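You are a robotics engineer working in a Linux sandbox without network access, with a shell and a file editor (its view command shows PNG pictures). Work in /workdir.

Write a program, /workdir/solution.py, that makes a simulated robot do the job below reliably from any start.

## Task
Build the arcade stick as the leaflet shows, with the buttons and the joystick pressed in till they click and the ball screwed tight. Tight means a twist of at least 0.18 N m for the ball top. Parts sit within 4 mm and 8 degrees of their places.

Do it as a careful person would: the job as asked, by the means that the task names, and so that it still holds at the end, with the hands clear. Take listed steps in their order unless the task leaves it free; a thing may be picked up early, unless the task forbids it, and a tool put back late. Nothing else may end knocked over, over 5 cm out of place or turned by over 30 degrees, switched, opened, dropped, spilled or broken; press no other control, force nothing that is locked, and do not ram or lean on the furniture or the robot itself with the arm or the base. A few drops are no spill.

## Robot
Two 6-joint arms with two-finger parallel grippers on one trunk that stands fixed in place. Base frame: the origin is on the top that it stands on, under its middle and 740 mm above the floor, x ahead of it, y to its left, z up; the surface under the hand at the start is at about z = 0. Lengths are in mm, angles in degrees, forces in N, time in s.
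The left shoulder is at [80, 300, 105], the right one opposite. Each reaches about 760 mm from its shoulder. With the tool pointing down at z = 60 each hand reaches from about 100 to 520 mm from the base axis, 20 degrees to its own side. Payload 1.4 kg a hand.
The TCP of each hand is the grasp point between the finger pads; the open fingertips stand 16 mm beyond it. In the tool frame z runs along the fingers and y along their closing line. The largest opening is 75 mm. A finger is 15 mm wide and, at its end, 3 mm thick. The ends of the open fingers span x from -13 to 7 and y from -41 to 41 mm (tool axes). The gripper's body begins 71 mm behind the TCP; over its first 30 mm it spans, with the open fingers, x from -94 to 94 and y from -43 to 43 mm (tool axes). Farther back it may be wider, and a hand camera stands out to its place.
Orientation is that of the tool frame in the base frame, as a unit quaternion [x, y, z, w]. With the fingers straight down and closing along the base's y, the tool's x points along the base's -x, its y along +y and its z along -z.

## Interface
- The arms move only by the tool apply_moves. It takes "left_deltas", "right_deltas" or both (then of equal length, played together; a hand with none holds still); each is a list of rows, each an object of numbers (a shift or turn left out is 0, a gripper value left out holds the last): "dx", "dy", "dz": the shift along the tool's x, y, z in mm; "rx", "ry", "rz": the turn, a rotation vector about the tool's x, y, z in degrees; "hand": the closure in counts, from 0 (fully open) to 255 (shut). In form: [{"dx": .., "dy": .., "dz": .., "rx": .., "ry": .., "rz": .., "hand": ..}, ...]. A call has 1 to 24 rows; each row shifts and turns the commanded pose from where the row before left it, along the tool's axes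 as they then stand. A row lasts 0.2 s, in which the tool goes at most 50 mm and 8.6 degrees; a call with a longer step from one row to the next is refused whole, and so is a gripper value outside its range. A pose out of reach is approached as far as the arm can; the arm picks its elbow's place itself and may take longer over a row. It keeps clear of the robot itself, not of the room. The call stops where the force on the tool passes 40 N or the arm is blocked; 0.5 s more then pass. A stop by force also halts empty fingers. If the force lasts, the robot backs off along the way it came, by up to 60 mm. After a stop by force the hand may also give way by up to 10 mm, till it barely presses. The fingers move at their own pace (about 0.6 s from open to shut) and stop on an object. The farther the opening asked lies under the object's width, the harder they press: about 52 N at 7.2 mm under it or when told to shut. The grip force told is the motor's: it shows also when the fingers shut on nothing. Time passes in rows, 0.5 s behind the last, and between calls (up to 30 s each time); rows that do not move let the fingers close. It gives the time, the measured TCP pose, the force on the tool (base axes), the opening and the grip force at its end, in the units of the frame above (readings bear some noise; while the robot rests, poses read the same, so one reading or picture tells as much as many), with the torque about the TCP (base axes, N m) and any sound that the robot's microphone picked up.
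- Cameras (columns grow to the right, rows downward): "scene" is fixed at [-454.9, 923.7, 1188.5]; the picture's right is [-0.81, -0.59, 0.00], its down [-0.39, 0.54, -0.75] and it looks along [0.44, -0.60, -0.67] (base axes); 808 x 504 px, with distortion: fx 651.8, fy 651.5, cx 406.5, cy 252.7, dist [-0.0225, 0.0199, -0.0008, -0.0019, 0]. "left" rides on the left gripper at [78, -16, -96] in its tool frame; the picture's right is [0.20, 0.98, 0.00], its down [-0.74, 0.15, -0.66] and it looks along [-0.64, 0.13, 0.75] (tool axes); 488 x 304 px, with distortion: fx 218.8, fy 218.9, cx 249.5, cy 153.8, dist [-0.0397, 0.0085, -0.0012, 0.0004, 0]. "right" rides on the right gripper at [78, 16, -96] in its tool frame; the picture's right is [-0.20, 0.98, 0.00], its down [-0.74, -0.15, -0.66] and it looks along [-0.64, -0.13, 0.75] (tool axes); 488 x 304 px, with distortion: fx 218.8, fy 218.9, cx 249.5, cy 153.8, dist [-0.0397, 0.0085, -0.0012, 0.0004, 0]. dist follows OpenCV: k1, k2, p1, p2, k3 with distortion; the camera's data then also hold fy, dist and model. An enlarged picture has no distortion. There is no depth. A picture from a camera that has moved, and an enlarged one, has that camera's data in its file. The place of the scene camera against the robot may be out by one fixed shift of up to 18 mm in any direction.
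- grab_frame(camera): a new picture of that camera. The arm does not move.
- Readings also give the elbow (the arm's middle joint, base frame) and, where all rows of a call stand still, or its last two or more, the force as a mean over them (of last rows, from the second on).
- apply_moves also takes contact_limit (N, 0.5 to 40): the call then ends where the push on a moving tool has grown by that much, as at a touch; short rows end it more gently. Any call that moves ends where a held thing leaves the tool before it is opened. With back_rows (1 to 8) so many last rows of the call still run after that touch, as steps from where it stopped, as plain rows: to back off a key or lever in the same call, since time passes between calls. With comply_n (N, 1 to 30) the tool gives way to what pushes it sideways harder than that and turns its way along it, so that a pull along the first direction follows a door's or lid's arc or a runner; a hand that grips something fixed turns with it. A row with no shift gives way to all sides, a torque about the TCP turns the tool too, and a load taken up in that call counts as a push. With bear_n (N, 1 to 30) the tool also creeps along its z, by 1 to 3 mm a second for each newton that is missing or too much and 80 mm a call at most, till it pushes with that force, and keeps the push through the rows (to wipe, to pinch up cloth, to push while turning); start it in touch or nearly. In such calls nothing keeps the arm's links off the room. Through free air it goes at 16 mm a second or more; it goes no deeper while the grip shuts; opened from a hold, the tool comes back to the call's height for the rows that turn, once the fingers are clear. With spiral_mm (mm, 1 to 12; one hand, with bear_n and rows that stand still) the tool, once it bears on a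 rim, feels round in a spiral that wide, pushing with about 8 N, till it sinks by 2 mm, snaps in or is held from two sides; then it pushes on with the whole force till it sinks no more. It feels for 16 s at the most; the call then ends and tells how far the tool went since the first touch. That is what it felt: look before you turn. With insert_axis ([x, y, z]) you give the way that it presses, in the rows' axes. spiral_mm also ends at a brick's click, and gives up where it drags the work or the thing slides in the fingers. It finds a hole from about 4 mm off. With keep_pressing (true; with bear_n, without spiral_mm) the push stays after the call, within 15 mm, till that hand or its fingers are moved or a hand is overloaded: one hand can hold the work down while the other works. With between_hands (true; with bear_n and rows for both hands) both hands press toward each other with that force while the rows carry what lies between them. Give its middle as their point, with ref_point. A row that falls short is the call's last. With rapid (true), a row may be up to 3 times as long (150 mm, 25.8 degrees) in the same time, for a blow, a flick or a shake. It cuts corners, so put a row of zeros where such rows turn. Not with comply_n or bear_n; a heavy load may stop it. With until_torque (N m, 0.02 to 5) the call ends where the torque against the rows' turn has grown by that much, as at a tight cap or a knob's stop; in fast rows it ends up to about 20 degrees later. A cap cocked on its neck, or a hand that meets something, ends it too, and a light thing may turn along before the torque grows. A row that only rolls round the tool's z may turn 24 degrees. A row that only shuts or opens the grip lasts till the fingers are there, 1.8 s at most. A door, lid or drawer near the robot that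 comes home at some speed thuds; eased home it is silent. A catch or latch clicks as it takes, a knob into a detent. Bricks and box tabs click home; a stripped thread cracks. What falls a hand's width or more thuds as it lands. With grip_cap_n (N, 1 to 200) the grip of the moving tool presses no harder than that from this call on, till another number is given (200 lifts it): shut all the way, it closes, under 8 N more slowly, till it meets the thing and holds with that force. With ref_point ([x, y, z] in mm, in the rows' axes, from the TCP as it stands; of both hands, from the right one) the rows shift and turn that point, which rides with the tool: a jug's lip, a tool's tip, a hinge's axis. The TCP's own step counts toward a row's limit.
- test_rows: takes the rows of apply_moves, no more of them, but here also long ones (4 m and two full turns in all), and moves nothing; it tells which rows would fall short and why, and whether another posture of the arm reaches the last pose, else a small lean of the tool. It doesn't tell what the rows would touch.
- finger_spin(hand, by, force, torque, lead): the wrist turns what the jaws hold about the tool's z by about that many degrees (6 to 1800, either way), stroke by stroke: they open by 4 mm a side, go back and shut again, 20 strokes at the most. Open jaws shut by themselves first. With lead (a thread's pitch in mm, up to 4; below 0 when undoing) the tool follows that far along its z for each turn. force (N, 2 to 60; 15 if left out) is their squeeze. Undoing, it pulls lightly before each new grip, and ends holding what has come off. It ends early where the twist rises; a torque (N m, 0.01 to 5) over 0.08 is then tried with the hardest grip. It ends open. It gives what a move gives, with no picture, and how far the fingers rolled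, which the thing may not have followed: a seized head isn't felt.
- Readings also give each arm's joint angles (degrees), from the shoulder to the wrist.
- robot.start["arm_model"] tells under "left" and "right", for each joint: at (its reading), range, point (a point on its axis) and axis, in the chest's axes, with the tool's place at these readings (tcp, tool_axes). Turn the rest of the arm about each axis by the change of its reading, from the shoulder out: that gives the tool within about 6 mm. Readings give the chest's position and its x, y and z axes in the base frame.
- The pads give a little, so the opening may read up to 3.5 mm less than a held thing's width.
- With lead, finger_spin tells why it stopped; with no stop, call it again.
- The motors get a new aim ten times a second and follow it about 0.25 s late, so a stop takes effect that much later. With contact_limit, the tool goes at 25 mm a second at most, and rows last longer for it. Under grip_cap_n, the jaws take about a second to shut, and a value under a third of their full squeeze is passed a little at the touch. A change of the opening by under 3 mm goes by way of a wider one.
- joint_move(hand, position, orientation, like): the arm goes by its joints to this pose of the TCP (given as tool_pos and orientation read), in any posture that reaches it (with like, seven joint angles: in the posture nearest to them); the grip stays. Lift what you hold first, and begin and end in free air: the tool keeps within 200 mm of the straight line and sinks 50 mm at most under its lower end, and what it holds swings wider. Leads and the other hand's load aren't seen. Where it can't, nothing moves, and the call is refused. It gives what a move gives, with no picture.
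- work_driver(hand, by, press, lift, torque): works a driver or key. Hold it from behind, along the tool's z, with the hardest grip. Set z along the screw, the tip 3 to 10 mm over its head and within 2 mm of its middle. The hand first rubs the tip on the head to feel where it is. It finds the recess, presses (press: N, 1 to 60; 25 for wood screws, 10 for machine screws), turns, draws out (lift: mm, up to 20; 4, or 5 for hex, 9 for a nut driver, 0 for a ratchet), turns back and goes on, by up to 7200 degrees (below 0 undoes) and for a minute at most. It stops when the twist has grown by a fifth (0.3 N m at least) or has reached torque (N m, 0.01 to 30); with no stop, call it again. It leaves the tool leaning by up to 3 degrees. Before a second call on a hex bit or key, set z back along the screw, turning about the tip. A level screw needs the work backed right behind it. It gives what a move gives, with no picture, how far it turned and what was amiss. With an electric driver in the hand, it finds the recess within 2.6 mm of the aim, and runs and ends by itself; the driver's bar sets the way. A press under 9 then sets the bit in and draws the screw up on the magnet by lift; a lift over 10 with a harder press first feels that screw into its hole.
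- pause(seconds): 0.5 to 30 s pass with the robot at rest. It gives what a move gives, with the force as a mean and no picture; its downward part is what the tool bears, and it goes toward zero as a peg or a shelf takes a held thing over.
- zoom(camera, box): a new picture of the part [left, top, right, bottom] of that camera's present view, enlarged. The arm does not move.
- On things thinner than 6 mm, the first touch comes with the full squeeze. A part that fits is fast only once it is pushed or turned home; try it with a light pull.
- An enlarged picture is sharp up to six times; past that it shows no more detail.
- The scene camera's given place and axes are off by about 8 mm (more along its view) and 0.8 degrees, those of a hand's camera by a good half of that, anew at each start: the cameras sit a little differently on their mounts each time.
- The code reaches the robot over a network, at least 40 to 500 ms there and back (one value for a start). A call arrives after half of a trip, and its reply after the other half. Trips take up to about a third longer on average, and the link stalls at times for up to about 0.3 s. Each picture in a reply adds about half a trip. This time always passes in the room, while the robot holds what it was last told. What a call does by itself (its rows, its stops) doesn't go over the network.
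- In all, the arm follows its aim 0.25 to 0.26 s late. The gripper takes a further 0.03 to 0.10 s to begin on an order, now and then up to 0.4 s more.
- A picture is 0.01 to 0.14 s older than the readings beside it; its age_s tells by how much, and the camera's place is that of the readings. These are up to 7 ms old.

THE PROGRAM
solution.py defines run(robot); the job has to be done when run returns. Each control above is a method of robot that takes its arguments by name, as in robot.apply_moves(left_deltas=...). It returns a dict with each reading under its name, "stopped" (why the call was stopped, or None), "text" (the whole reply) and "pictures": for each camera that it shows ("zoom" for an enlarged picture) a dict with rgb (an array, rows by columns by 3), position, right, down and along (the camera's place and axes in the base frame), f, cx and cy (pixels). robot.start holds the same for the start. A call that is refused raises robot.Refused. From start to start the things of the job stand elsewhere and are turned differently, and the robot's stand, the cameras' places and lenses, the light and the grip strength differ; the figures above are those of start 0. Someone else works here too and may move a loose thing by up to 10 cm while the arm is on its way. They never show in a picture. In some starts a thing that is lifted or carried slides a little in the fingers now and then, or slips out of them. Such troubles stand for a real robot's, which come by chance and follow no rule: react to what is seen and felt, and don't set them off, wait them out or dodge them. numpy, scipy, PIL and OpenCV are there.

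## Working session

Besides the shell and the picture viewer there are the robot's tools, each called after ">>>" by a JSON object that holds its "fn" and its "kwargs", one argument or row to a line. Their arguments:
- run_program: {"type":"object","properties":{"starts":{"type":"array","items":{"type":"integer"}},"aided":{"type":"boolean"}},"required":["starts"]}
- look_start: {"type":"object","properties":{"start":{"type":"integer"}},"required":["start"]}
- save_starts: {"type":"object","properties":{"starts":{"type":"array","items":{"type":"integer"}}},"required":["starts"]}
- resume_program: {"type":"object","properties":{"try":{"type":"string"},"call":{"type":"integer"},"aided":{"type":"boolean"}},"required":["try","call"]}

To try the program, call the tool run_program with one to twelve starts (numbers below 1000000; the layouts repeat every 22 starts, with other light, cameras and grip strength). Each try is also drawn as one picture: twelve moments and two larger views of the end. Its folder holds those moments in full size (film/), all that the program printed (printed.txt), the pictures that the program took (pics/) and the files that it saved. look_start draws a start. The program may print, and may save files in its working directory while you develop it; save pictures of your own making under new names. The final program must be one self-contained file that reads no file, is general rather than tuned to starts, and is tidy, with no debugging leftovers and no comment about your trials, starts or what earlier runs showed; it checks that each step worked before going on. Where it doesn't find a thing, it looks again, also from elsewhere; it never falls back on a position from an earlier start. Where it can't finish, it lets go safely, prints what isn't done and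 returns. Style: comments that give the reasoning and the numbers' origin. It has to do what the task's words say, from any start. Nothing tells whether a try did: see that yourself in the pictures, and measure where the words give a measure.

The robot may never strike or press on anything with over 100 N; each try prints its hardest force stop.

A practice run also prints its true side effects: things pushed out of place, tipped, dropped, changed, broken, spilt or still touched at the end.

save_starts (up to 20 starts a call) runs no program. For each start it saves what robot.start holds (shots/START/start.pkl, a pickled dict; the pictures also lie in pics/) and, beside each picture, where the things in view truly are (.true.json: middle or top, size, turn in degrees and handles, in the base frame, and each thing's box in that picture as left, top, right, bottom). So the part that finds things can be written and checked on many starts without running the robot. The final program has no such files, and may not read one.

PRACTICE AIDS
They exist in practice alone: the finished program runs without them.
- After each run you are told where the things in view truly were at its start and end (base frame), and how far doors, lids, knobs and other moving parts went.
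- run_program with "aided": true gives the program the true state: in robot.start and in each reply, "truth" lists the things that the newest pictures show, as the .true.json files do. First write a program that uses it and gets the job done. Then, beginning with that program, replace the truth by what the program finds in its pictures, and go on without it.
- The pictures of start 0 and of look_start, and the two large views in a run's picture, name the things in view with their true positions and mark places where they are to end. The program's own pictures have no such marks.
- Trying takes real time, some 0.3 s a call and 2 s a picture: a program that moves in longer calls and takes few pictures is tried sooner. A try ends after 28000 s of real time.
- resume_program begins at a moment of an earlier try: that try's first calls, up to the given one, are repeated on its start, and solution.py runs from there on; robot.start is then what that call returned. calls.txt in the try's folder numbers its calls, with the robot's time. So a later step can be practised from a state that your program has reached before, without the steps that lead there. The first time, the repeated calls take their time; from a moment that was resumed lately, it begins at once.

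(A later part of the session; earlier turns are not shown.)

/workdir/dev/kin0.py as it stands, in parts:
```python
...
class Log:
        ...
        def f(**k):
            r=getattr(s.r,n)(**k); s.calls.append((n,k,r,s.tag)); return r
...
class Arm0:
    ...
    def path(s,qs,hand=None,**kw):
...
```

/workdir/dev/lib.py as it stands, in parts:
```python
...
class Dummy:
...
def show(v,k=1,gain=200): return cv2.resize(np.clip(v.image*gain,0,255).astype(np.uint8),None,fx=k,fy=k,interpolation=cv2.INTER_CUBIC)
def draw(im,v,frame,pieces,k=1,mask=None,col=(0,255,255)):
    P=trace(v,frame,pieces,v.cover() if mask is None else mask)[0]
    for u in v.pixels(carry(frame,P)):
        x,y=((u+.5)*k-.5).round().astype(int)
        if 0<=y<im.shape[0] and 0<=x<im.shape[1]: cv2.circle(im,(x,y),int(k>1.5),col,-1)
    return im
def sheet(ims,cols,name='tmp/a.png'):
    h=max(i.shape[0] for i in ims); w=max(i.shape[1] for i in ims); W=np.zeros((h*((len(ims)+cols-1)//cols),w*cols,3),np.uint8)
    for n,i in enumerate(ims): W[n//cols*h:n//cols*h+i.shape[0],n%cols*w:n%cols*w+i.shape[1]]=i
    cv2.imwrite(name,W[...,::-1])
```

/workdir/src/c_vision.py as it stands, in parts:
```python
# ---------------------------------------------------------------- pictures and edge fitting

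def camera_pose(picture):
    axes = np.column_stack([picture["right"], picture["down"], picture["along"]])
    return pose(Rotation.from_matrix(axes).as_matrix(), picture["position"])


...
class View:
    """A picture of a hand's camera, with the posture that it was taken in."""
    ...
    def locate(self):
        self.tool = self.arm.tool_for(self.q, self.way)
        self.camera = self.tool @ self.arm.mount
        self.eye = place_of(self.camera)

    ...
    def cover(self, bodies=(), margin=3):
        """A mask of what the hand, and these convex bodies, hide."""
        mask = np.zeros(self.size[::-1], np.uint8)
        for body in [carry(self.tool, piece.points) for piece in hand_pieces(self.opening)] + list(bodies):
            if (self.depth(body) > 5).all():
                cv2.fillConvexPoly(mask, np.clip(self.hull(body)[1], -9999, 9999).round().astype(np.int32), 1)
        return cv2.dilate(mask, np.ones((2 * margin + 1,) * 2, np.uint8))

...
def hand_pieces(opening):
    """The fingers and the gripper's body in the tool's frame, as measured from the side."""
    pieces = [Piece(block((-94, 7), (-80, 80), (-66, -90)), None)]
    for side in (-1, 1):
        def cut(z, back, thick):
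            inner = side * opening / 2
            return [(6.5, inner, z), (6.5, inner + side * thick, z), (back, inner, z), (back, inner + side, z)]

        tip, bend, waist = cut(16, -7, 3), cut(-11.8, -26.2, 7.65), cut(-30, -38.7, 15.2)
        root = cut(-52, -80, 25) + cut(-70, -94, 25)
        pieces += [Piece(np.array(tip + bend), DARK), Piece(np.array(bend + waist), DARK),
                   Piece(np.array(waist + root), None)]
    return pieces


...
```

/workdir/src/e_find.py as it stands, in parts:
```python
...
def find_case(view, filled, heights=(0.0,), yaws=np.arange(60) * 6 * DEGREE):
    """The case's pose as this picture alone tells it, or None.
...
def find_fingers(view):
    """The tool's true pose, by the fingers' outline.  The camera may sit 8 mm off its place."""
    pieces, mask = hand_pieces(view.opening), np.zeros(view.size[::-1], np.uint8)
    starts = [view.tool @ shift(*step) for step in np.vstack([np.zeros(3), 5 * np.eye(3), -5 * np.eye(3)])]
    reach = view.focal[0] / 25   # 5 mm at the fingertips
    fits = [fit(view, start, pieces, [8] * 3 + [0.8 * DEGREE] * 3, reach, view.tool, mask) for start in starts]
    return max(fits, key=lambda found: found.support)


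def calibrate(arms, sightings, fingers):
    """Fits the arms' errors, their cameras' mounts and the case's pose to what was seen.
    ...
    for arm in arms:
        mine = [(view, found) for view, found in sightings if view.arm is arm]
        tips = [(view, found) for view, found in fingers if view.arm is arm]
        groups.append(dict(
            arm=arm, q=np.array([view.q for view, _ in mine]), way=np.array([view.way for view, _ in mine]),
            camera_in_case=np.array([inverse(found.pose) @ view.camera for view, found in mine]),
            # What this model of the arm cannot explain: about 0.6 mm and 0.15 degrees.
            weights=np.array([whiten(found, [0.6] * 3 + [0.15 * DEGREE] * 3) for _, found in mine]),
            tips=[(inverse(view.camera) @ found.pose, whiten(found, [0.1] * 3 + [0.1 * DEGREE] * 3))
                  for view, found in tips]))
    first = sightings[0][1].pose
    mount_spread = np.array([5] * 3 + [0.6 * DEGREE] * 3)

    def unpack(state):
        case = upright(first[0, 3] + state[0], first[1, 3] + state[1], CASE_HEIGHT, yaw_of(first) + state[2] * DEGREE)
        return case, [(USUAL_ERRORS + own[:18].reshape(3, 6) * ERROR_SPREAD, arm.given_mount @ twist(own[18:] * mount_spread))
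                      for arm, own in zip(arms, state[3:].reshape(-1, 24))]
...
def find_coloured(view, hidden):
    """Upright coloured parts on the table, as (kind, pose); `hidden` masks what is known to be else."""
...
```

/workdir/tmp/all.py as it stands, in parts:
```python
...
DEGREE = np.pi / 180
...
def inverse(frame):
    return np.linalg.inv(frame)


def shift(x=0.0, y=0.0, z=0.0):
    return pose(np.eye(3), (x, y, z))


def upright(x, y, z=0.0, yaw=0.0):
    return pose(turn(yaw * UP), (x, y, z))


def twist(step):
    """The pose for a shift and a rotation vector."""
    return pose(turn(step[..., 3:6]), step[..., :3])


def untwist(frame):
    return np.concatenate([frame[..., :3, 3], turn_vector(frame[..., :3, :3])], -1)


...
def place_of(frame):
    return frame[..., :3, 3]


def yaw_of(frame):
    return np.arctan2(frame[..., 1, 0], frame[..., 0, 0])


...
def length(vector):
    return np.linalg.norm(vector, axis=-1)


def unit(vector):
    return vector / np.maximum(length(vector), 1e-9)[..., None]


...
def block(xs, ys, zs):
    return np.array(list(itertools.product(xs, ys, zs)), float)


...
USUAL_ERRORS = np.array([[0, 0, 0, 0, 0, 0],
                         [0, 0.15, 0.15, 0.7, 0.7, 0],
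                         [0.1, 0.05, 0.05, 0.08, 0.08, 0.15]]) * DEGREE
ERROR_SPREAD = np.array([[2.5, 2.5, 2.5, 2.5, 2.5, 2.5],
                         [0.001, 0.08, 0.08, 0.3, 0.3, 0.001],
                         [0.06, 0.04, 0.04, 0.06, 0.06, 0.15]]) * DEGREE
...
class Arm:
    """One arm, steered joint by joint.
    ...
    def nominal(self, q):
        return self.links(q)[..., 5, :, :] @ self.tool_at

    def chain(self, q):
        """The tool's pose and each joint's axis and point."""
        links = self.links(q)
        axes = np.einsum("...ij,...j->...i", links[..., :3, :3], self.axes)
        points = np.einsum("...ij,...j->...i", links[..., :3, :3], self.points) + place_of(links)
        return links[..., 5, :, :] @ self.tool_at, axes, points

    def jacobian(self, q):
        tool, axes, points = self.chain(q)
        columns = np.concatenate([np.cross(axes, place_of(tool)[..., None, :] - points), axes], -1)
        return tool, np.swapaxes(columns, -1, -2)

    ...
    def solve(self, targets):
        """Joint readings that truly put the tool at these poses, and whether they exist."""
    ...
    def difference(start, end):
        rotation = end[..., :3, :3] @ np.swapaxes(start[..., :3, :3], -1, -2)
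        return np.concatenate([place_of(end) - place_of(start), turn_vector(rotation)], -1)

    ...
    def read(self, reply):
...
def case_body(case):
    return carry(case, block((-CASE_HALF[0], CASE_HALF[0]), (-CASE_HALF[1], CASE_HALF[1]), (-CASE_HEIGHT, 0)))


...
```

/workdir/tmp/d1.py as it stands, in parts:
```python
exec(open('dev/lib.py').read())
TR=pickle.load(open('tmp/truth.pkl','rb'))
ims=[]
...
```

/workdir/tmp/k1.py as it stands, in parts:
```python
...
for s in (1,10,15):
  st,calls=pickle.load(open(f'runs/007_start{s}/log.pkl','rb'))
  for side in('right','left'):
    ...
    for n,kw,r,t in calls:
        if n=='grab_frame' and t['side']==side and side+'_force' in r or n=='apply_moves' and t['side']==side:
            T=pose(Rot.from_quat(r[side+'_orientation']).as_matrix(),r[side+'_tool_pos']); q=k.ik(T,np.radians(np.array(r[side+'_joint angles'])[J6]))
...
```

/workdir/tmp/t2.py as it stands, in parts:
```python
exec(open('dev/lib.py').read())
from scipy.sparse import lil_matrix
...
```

View /workdir/tmp/a.png

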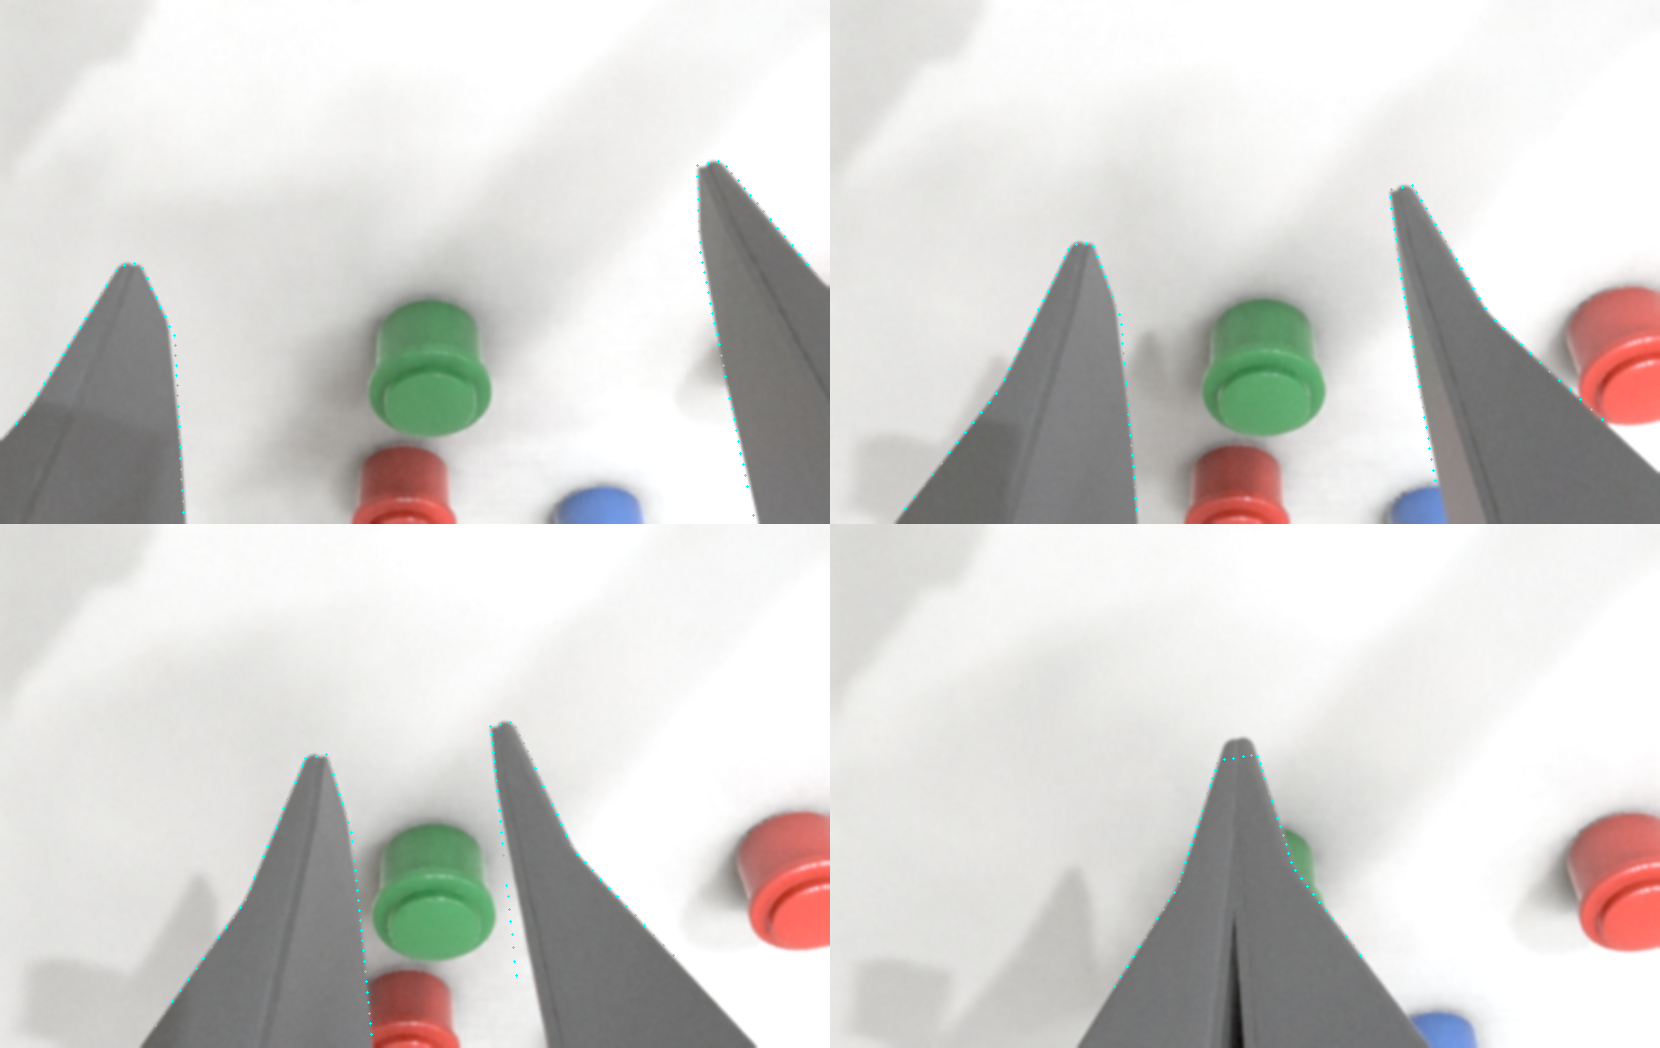

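```bash
cd /workdir; python3 - <<'E'
s=open('src/c_vision.py').read()
s=s.replace("""            return [(6.5, inner, z), (6.5, inner + side * thick, z), (back, inner, z), (back, inner + side, z)]

        tip, bend, waist = cut(16, -7, 3), cut(-11.8, -26.2, 7.65), cut(-30, -38.7, 15.2)""","""            front = 6.5 if z > 0 else 7.0
            return [(front, inner, z), (front, inner + side * thick, z), (back, inner, z), (back, inner + side, z)]

        tip, bend, waist = cut(16, -6.1, 2.7), cut(-11.8, -27.4, 7.2), cut(-30, -39.9, 14.8)""")
s=s.replace("block((-94, 7), (-80, 80), (-66, -90))","block((-94, 7), (-70, 70), (-70, -90))")
open('src/c_vision.py','w').write(s)
s=open('src/e_find.py').read()
s=s.replace("np.vstack([np.zeros(3), 5 * np.eye(3), -5 * np.eye(3)])]","block(*[(-7, 0, 7)] * 3)]").replace("[8] * 3 + [0.8 * DEGREE] * 3, reach","[8] * 3 + [0.5 * DEGREE] * 3, reach").replace("[0.1] * 3 + [0.1 * DEGREE] * 3","[0.1] * 3 + [0.3 * DEGREE] * 3").replace("may sit 8 mm off","may sit over 10 mm off")
open('src/e_find.py','w').write(s)
E
cat > tmp/t3.py <<'E'
exec(open('dev/lib.py').read())
TR=pickle.load(open('tmp/truth.pkl','rb'))
for s in (1,10,15):
    st,calls=pickle.load(open(f'runs/007_start{s}/log.pkl','rb')); arms={k:Arm(Dummy(st),k) for k in('left','right')}
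    fingers=[]
    for a in arms.values():
        v=View(st['pictures'][a.side],a); f=find_fingers(v); fingers.append((v,f)); a.mount=inverse(f.pose)@v.camera
    views=[]
    for n,k,r,t in calls:
        if n=='grab_frame':
            a=arms[k['camera']]; p=r['pictures'][a.side]; T=camera_pose(p)@inverse(a.given_mount)
            for _ in range(2):
                F,J=a.jacobian(a.q); a.q=a.q+np.linalg.solve(J,a.difference(F,T))
            views.append(View(p,a))
        else: arms[t['side']].read(r)
    views=views[::3]; t=time.time(); S=[(v,find_case(v,0,(-20,0,20))) for v in views]; print(s,'found',[f and (f.count,round(float(f.support),2)) for v,f in S],round(time.time()-t,1))
    S=[x for x in S if x[1]]; t=time.time(); case,bad=calibrate(list(arms.values()),S,fingers); print('case',place_of(case),yaw_of(case)/DEGREE,np.array(list(bad.values())),round(time.time()-t,1))
    print([ (x['centre'],x['yaw']) for x in TR[s] if 'case' in x['name']])
    for a in arms.values(): print(a.errors.ravel()/DEGREE,untwist(inverse(a.given_mount)@a.mount)*[1,1,1,57,57,57])
    t=time.time(); E=[]; ims=[]
    for v in views:
        v.locate(); hid=v.cover([case_body(case)]); im=show(v)
        for sc,kind,T in find_coloured(v,hid):
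            C=[np.array(x['centre']) for x in TR[s] if x['name'].replace('arcade ','').replace('small ','')==kind.name]; d=min([place_of(T)[:2]-c[:2] for c in C],key=length); E.append(length(d))
            if length(d)>8: print('  odd',kind.name,place_of(T),sc)
            draw(im,v,T,kind.pieces,1,hid)
        ims.append(im)
    print('parts',len(E),np.percentile(E,[50,90,100]),round(time.time()-t,1))
sheet(ims[2:14],3)
E
python3 tmp/t3.py
```

```text
1 found [(353, 1.0), (466, 0.99), (270, 0.9), (418, 0.98), (356, 0.96), (466, 0.97), (402, 0.99), (357, 0.99), (409, 0.96), (284, 0.92), (272, 0.93), (372, 0.98), (301, 0.99), (386, 0.98), (379, 0.98), (269, 0.95), (286, 0.99), (353, 0.96), (327, 0.99), (264, 0.98)] 9.6
case [324.72 -30.19  52.  ] -90.01991588349861 [0.4  0.85 1.08 1.04 0.98 0.6  0.43 1.02 0.49 0.6  0.98 0.7  0.76 0.78 0.56 0.81 0.87 0.45 0.64 1.03] 0.2
[([325.0, -27.0, 26.0], -89.0)]
[ 1.66 -0.77 -0.48 -0.58  2.88  2.61  0.    0.1   0.12  0.53  0.71 -0.    0.13  0.07  0.03  0.01  0.11  0.09] [-0.97 -0.93  4.7   0.1   0.69  0.39]
[-0.83 -0.3  -0.15  1.07 -0.11 -0.74  0.    0.03  0.11  0.31  0.74  0.    0.06  0.06  0.03  0.04  0.1   0.11] [ 4.38  1.76  6.89 -0.32  0.28 -0.16]
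  odd ball top [ 479.05 -130.52    0.  ] 1.628219696969697
  odd ball top [476.04  -9.97   0.  ] 1.5718708536045998
  odd ball top [ 475.7  -130.71    0.  ] 1.5624705327675625
  odd yellow button [ 419.47 -360.69    0.  ] 1.7977952280277862
  odd shaft sleeve [479.73 -15.94   0.  ] 1.5381701631701632
  odd yellow button [ 419.43 -362.12    0.  ] 1.7573964497041419
  odd ball top [476.36  -9.     0.  ] 1.6096491228070176
  odd ball top [476.06  -7.59   0.  ] 1.5644599303135889
  odd ball top [ 474.04 -126.79    0.  ] 1.5272727272727273
  odd yellow button [ 422.52 -364.69    0.  ] 1.739090909090909
  odd yellow button [ 420.19 -363.99    0.  ] 1.7370748299319727
  odd blue button [ 468.07 -275.85    0.  ] 1.6274028629856852
  odd blue button [ 467.77 -276.84    0.  ] 1.6184079601990051
parts 63 [  5.32 237.87 473.6 ] 1.6
10 found [(291, 0.95), (444, 1.0), (353, 0.97), (443, 0.99), (352, 0.96), (331, 0.99), (445, 0.98), (298, 0.95), (338, 0.95), (318, 0.94), (362, 0.97), (326, 0.98), (221, 0.94), (320, 0.98), (246, 0.95), (317, 0.98), (306, 0.96), (234, 0.95), (189, 0.93), (342, 0.99)] 9.7
case [343.7  -43.53  52.  ] -90.70763091481085 [0.67 0.9  1.25 1.14 0.71 0.45 1.   0.57 0.45 1.6  0.86 0.63 0.75 0.45 0.95 0.83 1.07 1.25 0.86 1.03] 0.3
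[([330.0, -40.0, 26.0], -90.0)]
[ 0.27 -0.86 -1.24 -3.48 -0.68 -1.68  0.    0.13  0.18  0.65  0.67  0.    0.11  0.06  0.04  0.12  0.07  0.28] [ 1.12 -1.14  1.09 -0.05  0.18 -0.  ]
[-0.03 -0.18 -1.42 -2.05  1.17  0.07 -0.    0.05  0.15  0.39  0.72  0.    0.14  0.03  0.03  0.07  0.09  0.19] [-1.86  0.39 -4.67  0.22  0.25  0.01]
  odd red button [ 377.43 -336.07    0.  ] 1.8461538461538463
  odd blue button [ 318.38 -235.95    0.  ] 1.7836257309941521
  odd red button [ 375.49 -337.1     0.  ] 1.8474903474903475
  odd green button [ 229.6  -223.64    0.  ] 1.7694013303769403
  odd green button [ 295.1  -404.54    0.  ] 1.8447606727037518
  odd blue button [ 316.92 -237.37    0.  ] 1.8054870375031462
  odd red button [ 211.81 -343.13    0.  ] 1.8733681462140992
  odd yellow button [ 478.38 -377.47    0.  ] 1.9262295081967213
  odd green button [ 230.31 -222.89    0.  ] 1.672313229089104
  odd green button [ 296.66 -404.24    0.  ] 1.479905437352246
  odd blue button [ 400.63 -236.2     0.  ] 1.7397222222222222
  odd ball top [486.41 138.41   0.  ] 1.5888030888030888
  odd yellow button [250.2  154.52   0.  ] 1.8488099107884568
  odd yellow button [ 476.51 -374.59    0.  ] 1.9156118143459917
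  odd blue button [ 317.16 -235.65    0.  ] 1.747342995169082
  odd blue button [ 399.53 -234.77    0.  ] 1.7216640502354787
  odd ball top [481.06 138.24   0.  ] 1.7255555555555555
  odd red button [ 377.72 -336.69    0.  ] 1.8236496090973704
  odd green button [ 230.95 -223.48    0.  ] 1.722943722943723
  odd green button [ 298.45 -403.47    0.  ] 1.7593307593307594
  odd blue button [ 318.38 -236.82    0.  ] 1.7547120418848168
  odd orange button [146.06 -81.71   0.  ] 1.8935338345864663
  odd yellow button [250.2  157.61   0.  ] 1.8513011152416357
  odd red button [ 374.93 -337.15    0.  ] 1.8909090909090909
  odd yellow button [ 477.19 -375.85    0.  ] 1.8962962962962964
  odd blue button [ 316.59 -237.39    0.  ] 1.8305011520737327
  odd blue button [ 400.29 -236.68    0.  ] 1.7129314535731648
  odd yellow button [250.2  157.02   0.  ] 1.8856502242152466
  odd orange button [145.77 -83.51   0.  ] 1.8645568614993646
  odd yellow button [ 481.34 -380.1     0.  ] 1.5975460122699388
  odd green button [ 229.74 -227.15    0.  ] 1.621556886227545
  odd red button [ 374.73 -335.54    0.  ] 1.7135614702154627
  odd yellow button [249.54 154.36   0.  ] 1.8138528138528138
  odd yellow button [ 476.61 -373.06    0.  ] 1.7524283345178868
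  odd ball top [ 374.23 -338.09    0.  ] 1.4458823529411764
  odd yellow button [ 478.   -379.22    0.  ] 1.752973830293418
  odd orange button [146.2  -80.82   0.  ] 1.805559258765498
  odd purple button [479.14 -19.2    0.  ] 1.7000860585197937
  odd blue button [ 316.68 -235.29    0.  ] 1.8125305922662749
  odd red button [ 212.39 -344.42    0.  ] 1.7461105594174113
  odd ball top [ 211.79 -343.45    0.  ] 1.4440797778338803
  odd orange button [144.95 -83.25   0.  ] 1.8291116974494284
  odd red button [ 377.92 -339.24    0.  ] 1.461121157323689
  odd yellow button [ 479.93 -376.97    0.  ] 1.8170542635658915
  odd red button [ 376.76 -337.77    0.  ] 1.601023017902813
  odd red button [ 211.39 -346.29    0.  ] 1.6001177856301532
  odd orange button [145.56 -83.15   0.  ] 1.8504941599281222
  odd yellow button [ 479.51 -376.08    0.  ] 1.7874197689345315
  odd orange button [146.99 -78.06   0.  ] 1.5942400912460792
parts 51 [ 11.99  17.21 549.8 ] 1.6
15 found [(317, 0.99), (449, 0.98), (378, 0.95), (421, 0.97), (315, 0.93), (339, 0.97), (458, 0.97), (312, 0.96), (350, 0.94), (281, 0.9), (345, 0.97), (334, 0.98), (238, 0.97), (323, 0.97), (237, 0.95), (304, 0.99), (307, 0.95), (223, 0.91), (239, 0.93), (321, 0.98)] 10.1
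case [338.54 -38.31  52.  ] -89.44309334515323 [0.86 0.75 0.45 1.37 0.73 0.4  1.03 0.74 0.56 1.03 1.5  0.39 0.67 0.44 0.69 0.67 1.02 1.61 0.8  1.3 ] 0.4
[([330.0, -40.0, 26.0], -90.0)]
[-0.78 -0.86 -0.71 -0.93 -0.52 -0.58  0.    0.14  0.19  0.7   0.71  0.    0.13  0.06  0.05  0.09  0.09  0.17] [ 1.63 -0.05  5.57 -0.11 -0.36 -0.24]
[ 1.7  -0.74 -0.87 -2.61  2.18 -1.42 -0.    0.07  0.14  0.38  0.72  0.    0.09  0.03  0.05  0.07  0.07  0.18] [-2.28  1.17  8.8   0.48  0.37 -0.23]
  odd yellow button [195.67 101.6    0.  ] 1.8286755771567438
  odd red button [ 393.72 -265.28    0.  ] 1.5659191853536996
  odd orange button [425.43 148.15   0.  ] 1.8059931196813326
  odd blue button [ 423.55 -395.78    0.  ] 1.5329977628635347
  odd ball top [ 389.68 -265.03    0.  ] 1.5853909465020575
  odd yellow button [ 267.18 -275.2     0.  ] 1.8636401326699834
  odd ball top [ 390.93 -264.82    0.  ] 1.7371794871794872
  odd yellow button [ 268.14 -274.54    0.  ] 1.857200285867429
  odd green button [ 165.74 -208.2     0.  ] 1.7057417289220917
  odd green button [ 199.5  -359.56    0.  ] 1.4978494623655916
  odd ball top [ 389.51 -263.71    0.  ] 1.5969490340064691
  odd orange button [427.92 149.46   0.  ] 1.4807090719499478
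  odd red button [ 392.69 -265.66    0.  ] 1.6987101484546119
  odd yellow button [ 268.73 -275.9     0.  ] 1.946078431372549
  odd blue button [ 422.98 -397.81    0.  ] 1.6245755517826825
  odd ball top [ 200.61 -102.78    0.  ] 1.821008984105045
  odd yellow button [195.45 107.57   0.  ] 1.7065538544184797
  odd ball top [ 390.39 -266.6     0.  ] 1.6107407407407406
  odd yellow button [ 267.63 -276.79    0.  ] 1.8920880871620929
  odd blue button [ 421.49 -397.22    0.  ] 1.588825810024924
  odd red button [ 200.31 -107.11   -0.  ] 1.7867324561403508
  odd yellow button [ 269.19 -280.09    0.  ] 1.900369003690037
  odd red button [ 391.03 -263.73    0.  ] 1.853030303030303
  odd orange button [425.45 147.71   0.  ] 1.7668918918918919
  odd red button [ 200.35 -105.38    0.  ] 1.868376824413976
  odd red button [ 393.26 -267.88   -0.  ] 1.8202614379084967
  odd yellow button [ 268.69 -277.71    0.  ] 1.8899755501222493
  odd yellow button [ 266.42 -276.25    0.  ] 1.7632924335378322
  odd green button [ 162.96 -209.18    0.  ] 1.6302176696542894
  odd blue button [ 494.95 -237.32    0.  ] 1.5642227905655015
  odd purple button [466.22 -82.31   0.  ] 1.6566974228444162
  odd red button [ 392.1  -264.87    0.  ] 1.8802395209580838
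  odd orange button [424.96 149.3    0.  ] 1.7106725958866038
  odd red button [ 199.97 -105.25    0.  ] 1.82809539730302
  odd yellow button [ 268.18 -276.81    0.  ] 1.8213675213675213
  odd green button [ 164.87 -210.27    0.  ] 1.767720828789531
  odd red button [ 200.49 -105.96    0.  ] 1.7932426689332768
  odd yellow button [ 269.59 -278.42    0.  ] 1.8653846153846154
  odd red button [ 392.64 -266.4     0.  ] 1.8803418803418803
  odd red button [ 200.24 -106.43    0.  ] 1.7888421790155895
  odd blue button [ 497.64 -236.93    0.  ] 1.799041424169805
  odd blue button [ 422.62 -402.15    0.  ] 1.4628378378378377
  odd red button [ 199.95 -105.15    0.  ] 1.803014184397163
  odd red button [ 391.37 -266.51    0.  ] 1.8870636550308009
  odd blue button [ 496.73 -237.69    0.  ] 1.7981266149870803
  odd blue button [ 421.13 -399.55    0.  ] 1.53226401179941
parts 53 [ 11.09  14.73 492.37] 1.7
```

View /workdir/tmp/a.png

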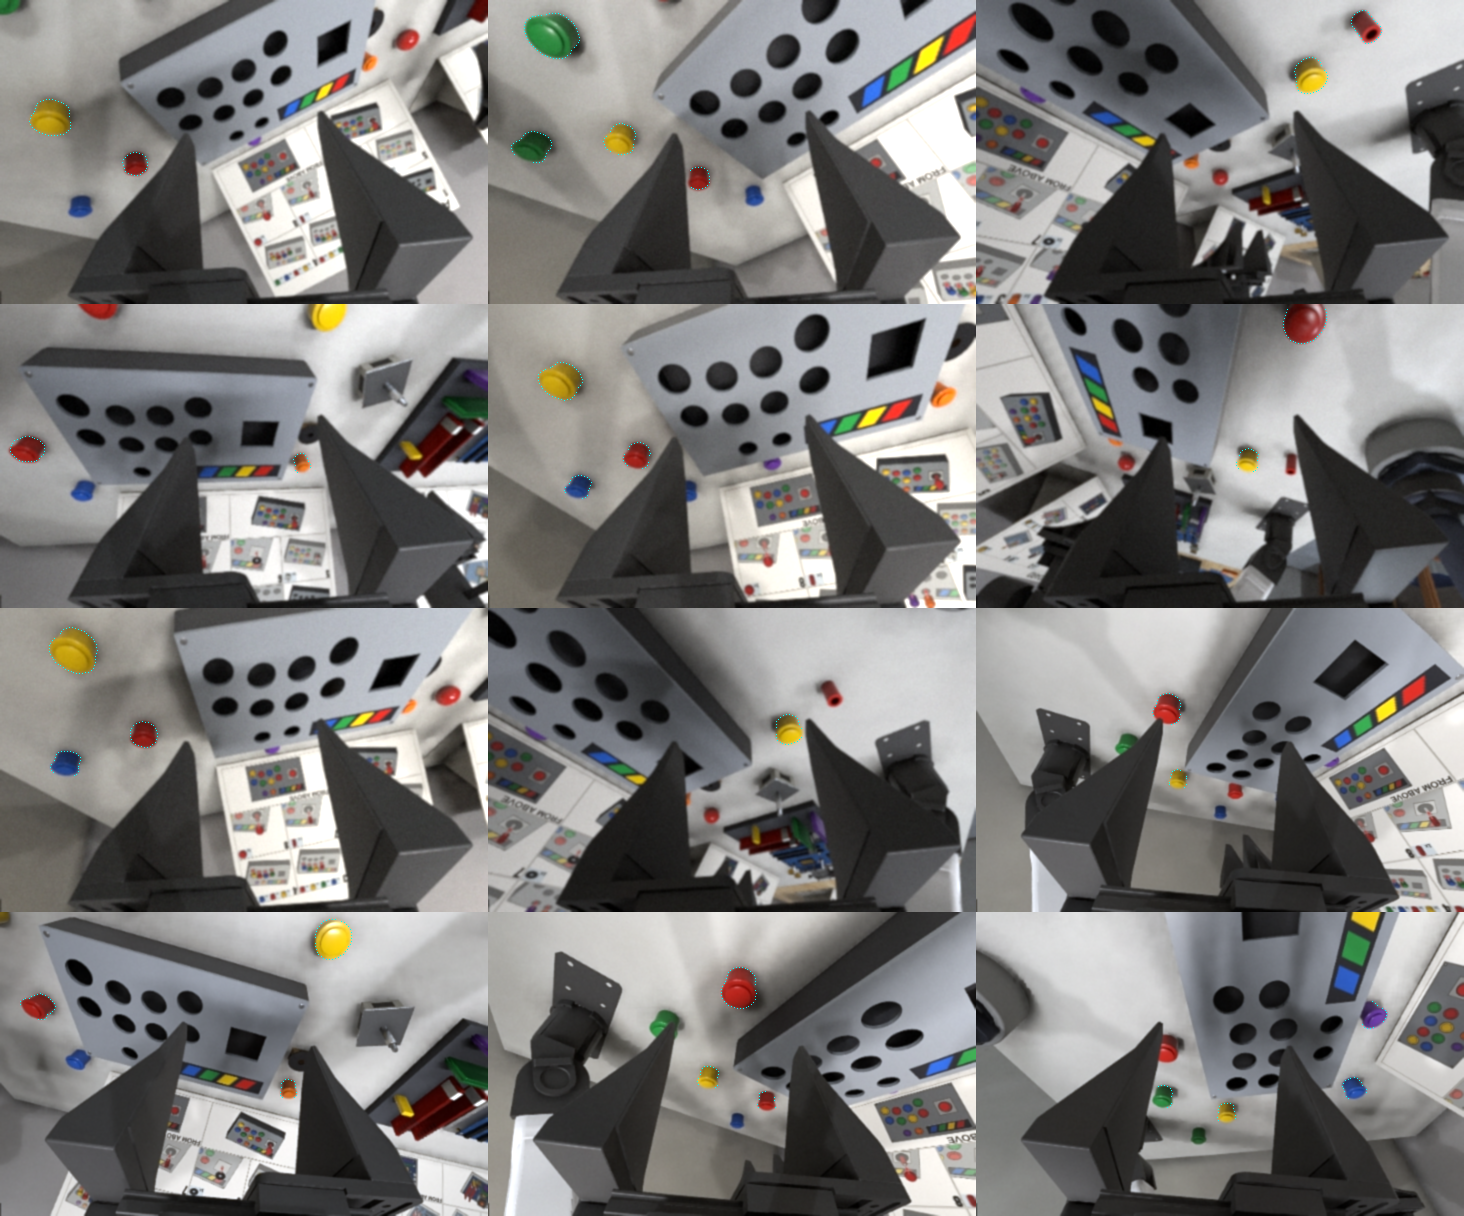

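```bash
cd /workdir; cat > tmp/t4.py <<'E'
exec(open('dev/lib.py').read())
import os
TR=pickle.load(open('tmp/truth.pkl','rb'))
for s in (1,10,15):
    st,calls=pickle.load(open(f'runs/007_start{s}/log.pkl','rb')); arms={k:Arm(Dummy(st),k) for k in('left','right')}
    if not os.path.exists(f'tmp/cal{s}.pkl'):
        for a in arms.values():
            v=View(st['pictures'][a.side],a); f=find_fingers(v); a.mount=inverse(f.pose)@v.camera
        D=[]; c=[x for x in TR[s] if 'case' in x['name']][0]
        for n,k,r,t in calls:
            if n=='grab_frame':
                a=arms[k['camera']]; p=r['pictures'][a.side]; T=camera_pose(p)@inverse(a.given_mount)
                for _ in range(2):
                    F,J=a.jacobian(a.q); a.q=a.q+np.linalg.solve(J,a.difference(F,T))
                v=View(p,a); f=find_case(v,0,(-20,0,20),(c['yaw']+np.arange(-12,13,6))*DEGREE)
                if f: D.append((a.side,a.q,a.way,inverse(f.pose)@v.camera,f.information,a.mount))
            else: arms[t['side']].read(r)
        pickle.dump((D,c),open(f'tmp/cal{s}.pkl','wb'))
    D,c=pickle.load(open(f'tmp/cal{s}.pkl','rb')); C=upright(*c['centre'][:2],52,c['yaw']*DEGREE)
    for side,a in arms.items():
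        d=[x for x in D if x[0]==side]; q=np.array([x[1] for x in d]); w=np.array([x[2] for x in d]); cc=np.array([x[3] for x in d]); M=d[0][5]
        W=np.array([np.linalg.cholesky(inverse(inverse(x[4])+np.diag(np.square([.6]*3+[.15*DEGREE]*3)))).T for x in d]); P0=a.points.copy()
        for name,sb,sl in(('truth case',[.3,.3,.3,1e-4,1e-4,.005],1e-3),('free base xy',[20,20,.3,1e-4,1e-4,.02],1e-3),('free base 6',[20,20,10,.02,.02,.02],1e-3),('links',[.3,.3,.3,1e-4,1e-4,.005],4),('all',[20,20,10,.02,.02,.02],4)):
            def res(x,raw=False):
                e=USUAL_ERRORS+x[:18].reshape(3,6)*ERROR_SPREAD; m=M@twist(x[18:24]*([.5]*3+[.3*DEGREE]*3)); B=shift(*a.base)@twist(x[24:30]*sb)@shift(*-a.base)
                qq=q+a.bend(q,w,e); T=a.nominal(qq); _,ax,pt=a.chain(qq); T[:,:3,3]+=sl*(x[30]*unit(pt[:,2]-pt[:,1])+x[31]*unit(pt[:,3]-pt[:,2]))
                miss=untwist(inverse(B@T)@C@cc@inverse(m)); r=np.einsum('nij,nj->ni',W,miss)
                return r if raw else np.r_[r.ravel(),x]
            x=least_squares(res,np.zeros(32)).x
            print(s,side,name.ljust(13),'chi %.2f'%np.sqrt((res(x,True)**2).mean()),'dq',x[:6]*2.5,'sag',(USUAL_ERRORS[1]+x[6:12]*ERROR_SPREAD[1])[1:5]/DEGREE,'base',x[24:30]*sb*[1,1,1,57,57,57],'L',x[30:]*sl)
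E
python3 tmp/t4.py
```

```text
1 left truth case    chi 1.18 dq [ 1.22 -1.11 -0.07 -0.61  2.87  3.12] sag [0.1  0.13 0.5  0.64] base [-1.1  -0.37 -0.06  0.   -0.   -0.02] L [-0. -0.]
1 left free base xy  chi 1.00 dq [ 0.4  -0.3  -0.85 -0.66  2.75  2.45] sag [0.06 0.16 0.65 0.7 ] base [-6.47 -0.81 -0.06  0.   -0.   -0.08] L [-0. -0.]
1 left free base 6   chi 0.60 dq [ 0.28  0.31 -0.65 -0.43  1.8   2.52] sag [0.05 0.11 0.39 0.7 ] base [-3.35  0.55 -0.94  0.04 -1.2  -0.06] L [ 0. -0.]
1 left links         chi 1.15 dq [ 1.22 -0.34 -0.92 -0.52  2.88  3.13] sag [0.06 0.18 0.45 0.66] base [-0.97 -0.57  0.02  0.   -0.   -0.02] L [ 0.12 -2.7 ]
1 left all           chi 0.60 dq [ 0.29  0.38 -0.71 -0.41  1.8   2.53] sag [0.05 0.11 0.37 0.7 ] base [-3.26  0.49 -1.09  0.04 -1.2  -0.06] L [ 0.19 -0.29]
1 right truth case    chi 0.97 dq [-0.44  0.21 -0.51  1.24 -0.14 -1.6 ] sag [0.01 0.09 0.24 0.87] base [ 1.09 -0.07 -0.02 -0.   -0.   -0.01] L [-0.  0.]
1 right free base xy  chi 0.81 dq [ 0.06 -0.8   0.4   1.11 -0.09 -1.1 ] sag [0.05 0.07 0.32 0.83] base [ 5.55  0.08 -0.07 -0.   -0.    0.01] L [-0. -0.]
1 right free base 6   chi 0.61 dq [-0.04 -0.62 -0.5   1.73 -0.77 -1.11] sag [0.04 0.12 0.3  0.75] base [ 7.5  -1.02 -2.93 -0.41 -0.56 -0.01] L [-0. -0.]
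1 right links         chi 0.97 dq [-0.44 -0.   -0.32  1.24 -0.15 -1.6 ] sag [0.02 0.08 0.26 0.87] base [ 1.05 -0.1  -0.03 -0.   -0.   -0.01] L [-0.21  0.78]
1 right all           chi 0.60 dq [-0.04 -0.45 -0.5   1.56 -0.76 -1.11] sag [0.03 0.13 0.3  0.76] base [ 7.76 -0.62 -1.81 -0.4  -0.55 -0.01] L [-0.17 -1.18]
10 left truth case    chi 2.16 dq [ 1.39 -3.22  1.59 -3.73 -0.31 -0.24] sag [0.19 0.09 0.42 0.73] base [-3.21 -0.7  -0.12  0.   -0.01 -0.02] L [-0. -0.]
10 left free base xy  chi 1.22 dq [-0.59 -0.36 -0.92 -3.64 -0.77 -2.13] sag [0.06 0.15 0.46 0.74] base [-19.36  -0.42   0.04   0.    -0.     0.12] L [-0. -0.]
10 left free base 6   chi 0.83 dq [-0.76 -0.11 -0.32 -4.23 -1.84 -2.02] sag [0.05 0.13 0.49 0.76] base [-16.88   2.08   2.44   0.54  -1.01   0.16] L [-0. -0.]
10 left links         chi 2.06 dq [ 1.4  -1.09 -1.29 -3.15 -0.3  -0.23] sag [0.1  0.22 0.45 0.72] base [-2.86 -1.16  0.07  0.   -0.01 -0.02] L [-1.38 -7.28]
10 left all           chi 0.82 dq [-0.74 -0.   -0.37 -4.4  -1.83 -2.01] sag [0.05 0.14 0.55 0.75] base [-16.29   1.25   4.04   0.53  -1.01   0.16] L [-0.77 -1.44]
10 right truth case    chi 1.45 dq [ 1.42 -2.36  0.8  -2.33  1.14  0.88] sag [0.15 0.07 0.26 0.74] base [-1.83  0.55  0.02 -0.   -0.    0.02] L [ 0. -0.]
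10 right free base xy  chi 1.02 dq [ 0.2  -0.65 -0.75 -2.18  0.95 -0.31] sag [0.07 0.11 0.28 0.85] base [-10.73   1.92   0.02  -0.    -0.     0.04] L [-0.  0.]
10 right free base 6   chi 0.88 dq [ 0.11 -0.48 -0.27 -2.59  0.31 -0.29] sag [0.06 0.12 0.21 0.78] base [-9.12  0.48  1.89 -0.35 -0.59  0.02] L [0. 0.]
10 right links         chi 1.43 dq [ 1.43 -1.37 -0.1  -2.34  1.16  0.88] sag [0.11 0.12 0.17 0.75] base [-1.7   0.69  0.07 -0.   -0.    0.02] L [ 1.02 -3.57]
10 right all           chi 0.87 dq [ 0.09 -0.74 -0.13 -2.48  0.28 -0.3 ] sag [0.07 0.11 0.22 0.77] base [-9.43  0.14  1.26 -0.36 -0.6   0.02] L [-0.19  1.46]
15 left truth case    chi 1.21 dq [ 0.12 -1.56  0.55 -0.91 -0.52 -0.7 ] sag [0.12 0.12 0.43 0.72] base [-0.9  -0.12 -0.08  0.   -0.   -0.  ] L [-0. -0.]
15 left free base xy  chi 1.11 dq [-0.38 -0.62 -0.29 -0.86 -0.62 -1.23] sag [0.08 0.14 0.43 0.73] base [-5.55  0.33 -0.03  0.   -0.    0.08] L [-0. -0.]
15 left free base 6   chi 0.63 dq [-0.52 -0.01 -0.25 -0.86 -1.72 -1.14] sag [0.07 0.12 0.43 0.75] base [-2.44  2.45 -0.45  0.25 -1.24  0.11] L [-0. -0.]
15 left links         chi 1.18 dq [ 0.12 -0.78 -0.62 -0.64 -0.52 -0.7 ] sag [0.09 0.17 0.47 0.71] base [-0.75 -0.32  0.01  0.   -0.   -0.  ] L [-0.94 -2.66]
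15 left all           chi 0.62 dq [-0.51  0.13 -0.36 -0.96 -1.71 -1.13] sag [0.06 0.14 0.45 0.75] base [-1.97  1.83  0.5   0.25 -1.24  0.11] L [-0.33 -1.3 ]
15 right truth case    chi 1.59 dq [ 1.94 -2.82  1.26 -2.84  2.12 -0.52] sag [0.16 0.06 0.29 0.69] base [-2.09  0.66  0.02 -0.   -0.    0.03] L [-0. -0.]
15 right free base xy  chi 1.07 dq [ 0.49 -0.94 -0.44 -2.71  1.89 -1.89] sag [0.07 0.11 0.31 0.82] base [-12.18   2.33   0.01  -0.    -0.     0.1 ] L [-0. -0.]
15 right free base 6   chi 0.90 dq [ 0.38 -0.72 -0.04 -3.05  1.18 -1.87] sag [0.06 0.12 0.25 0.75] base [-10.36   0.81   1.57  -0.37  -0.68   0.08] L [-0. -0.]
15 right links         chi 1.55 dq [ 1.95 -1.48 -0.17 -2.71  2.15 -0.52] sag [0.1  0.13 0.21 0.71] base [-1.91  0.91  0.09 -0.   -0.    0.03] L [ 0.53 -4.79]
15 right all           chi 0.90 dq [ 0.36 -0.76 -0.11 -2.99  1.18 -1.89] sag [0.06 0.11 0.29 0.75] base [-10.3    1.11   2.15  -0.36  -0.68   0.08] L [-0.98 -0.07]
```

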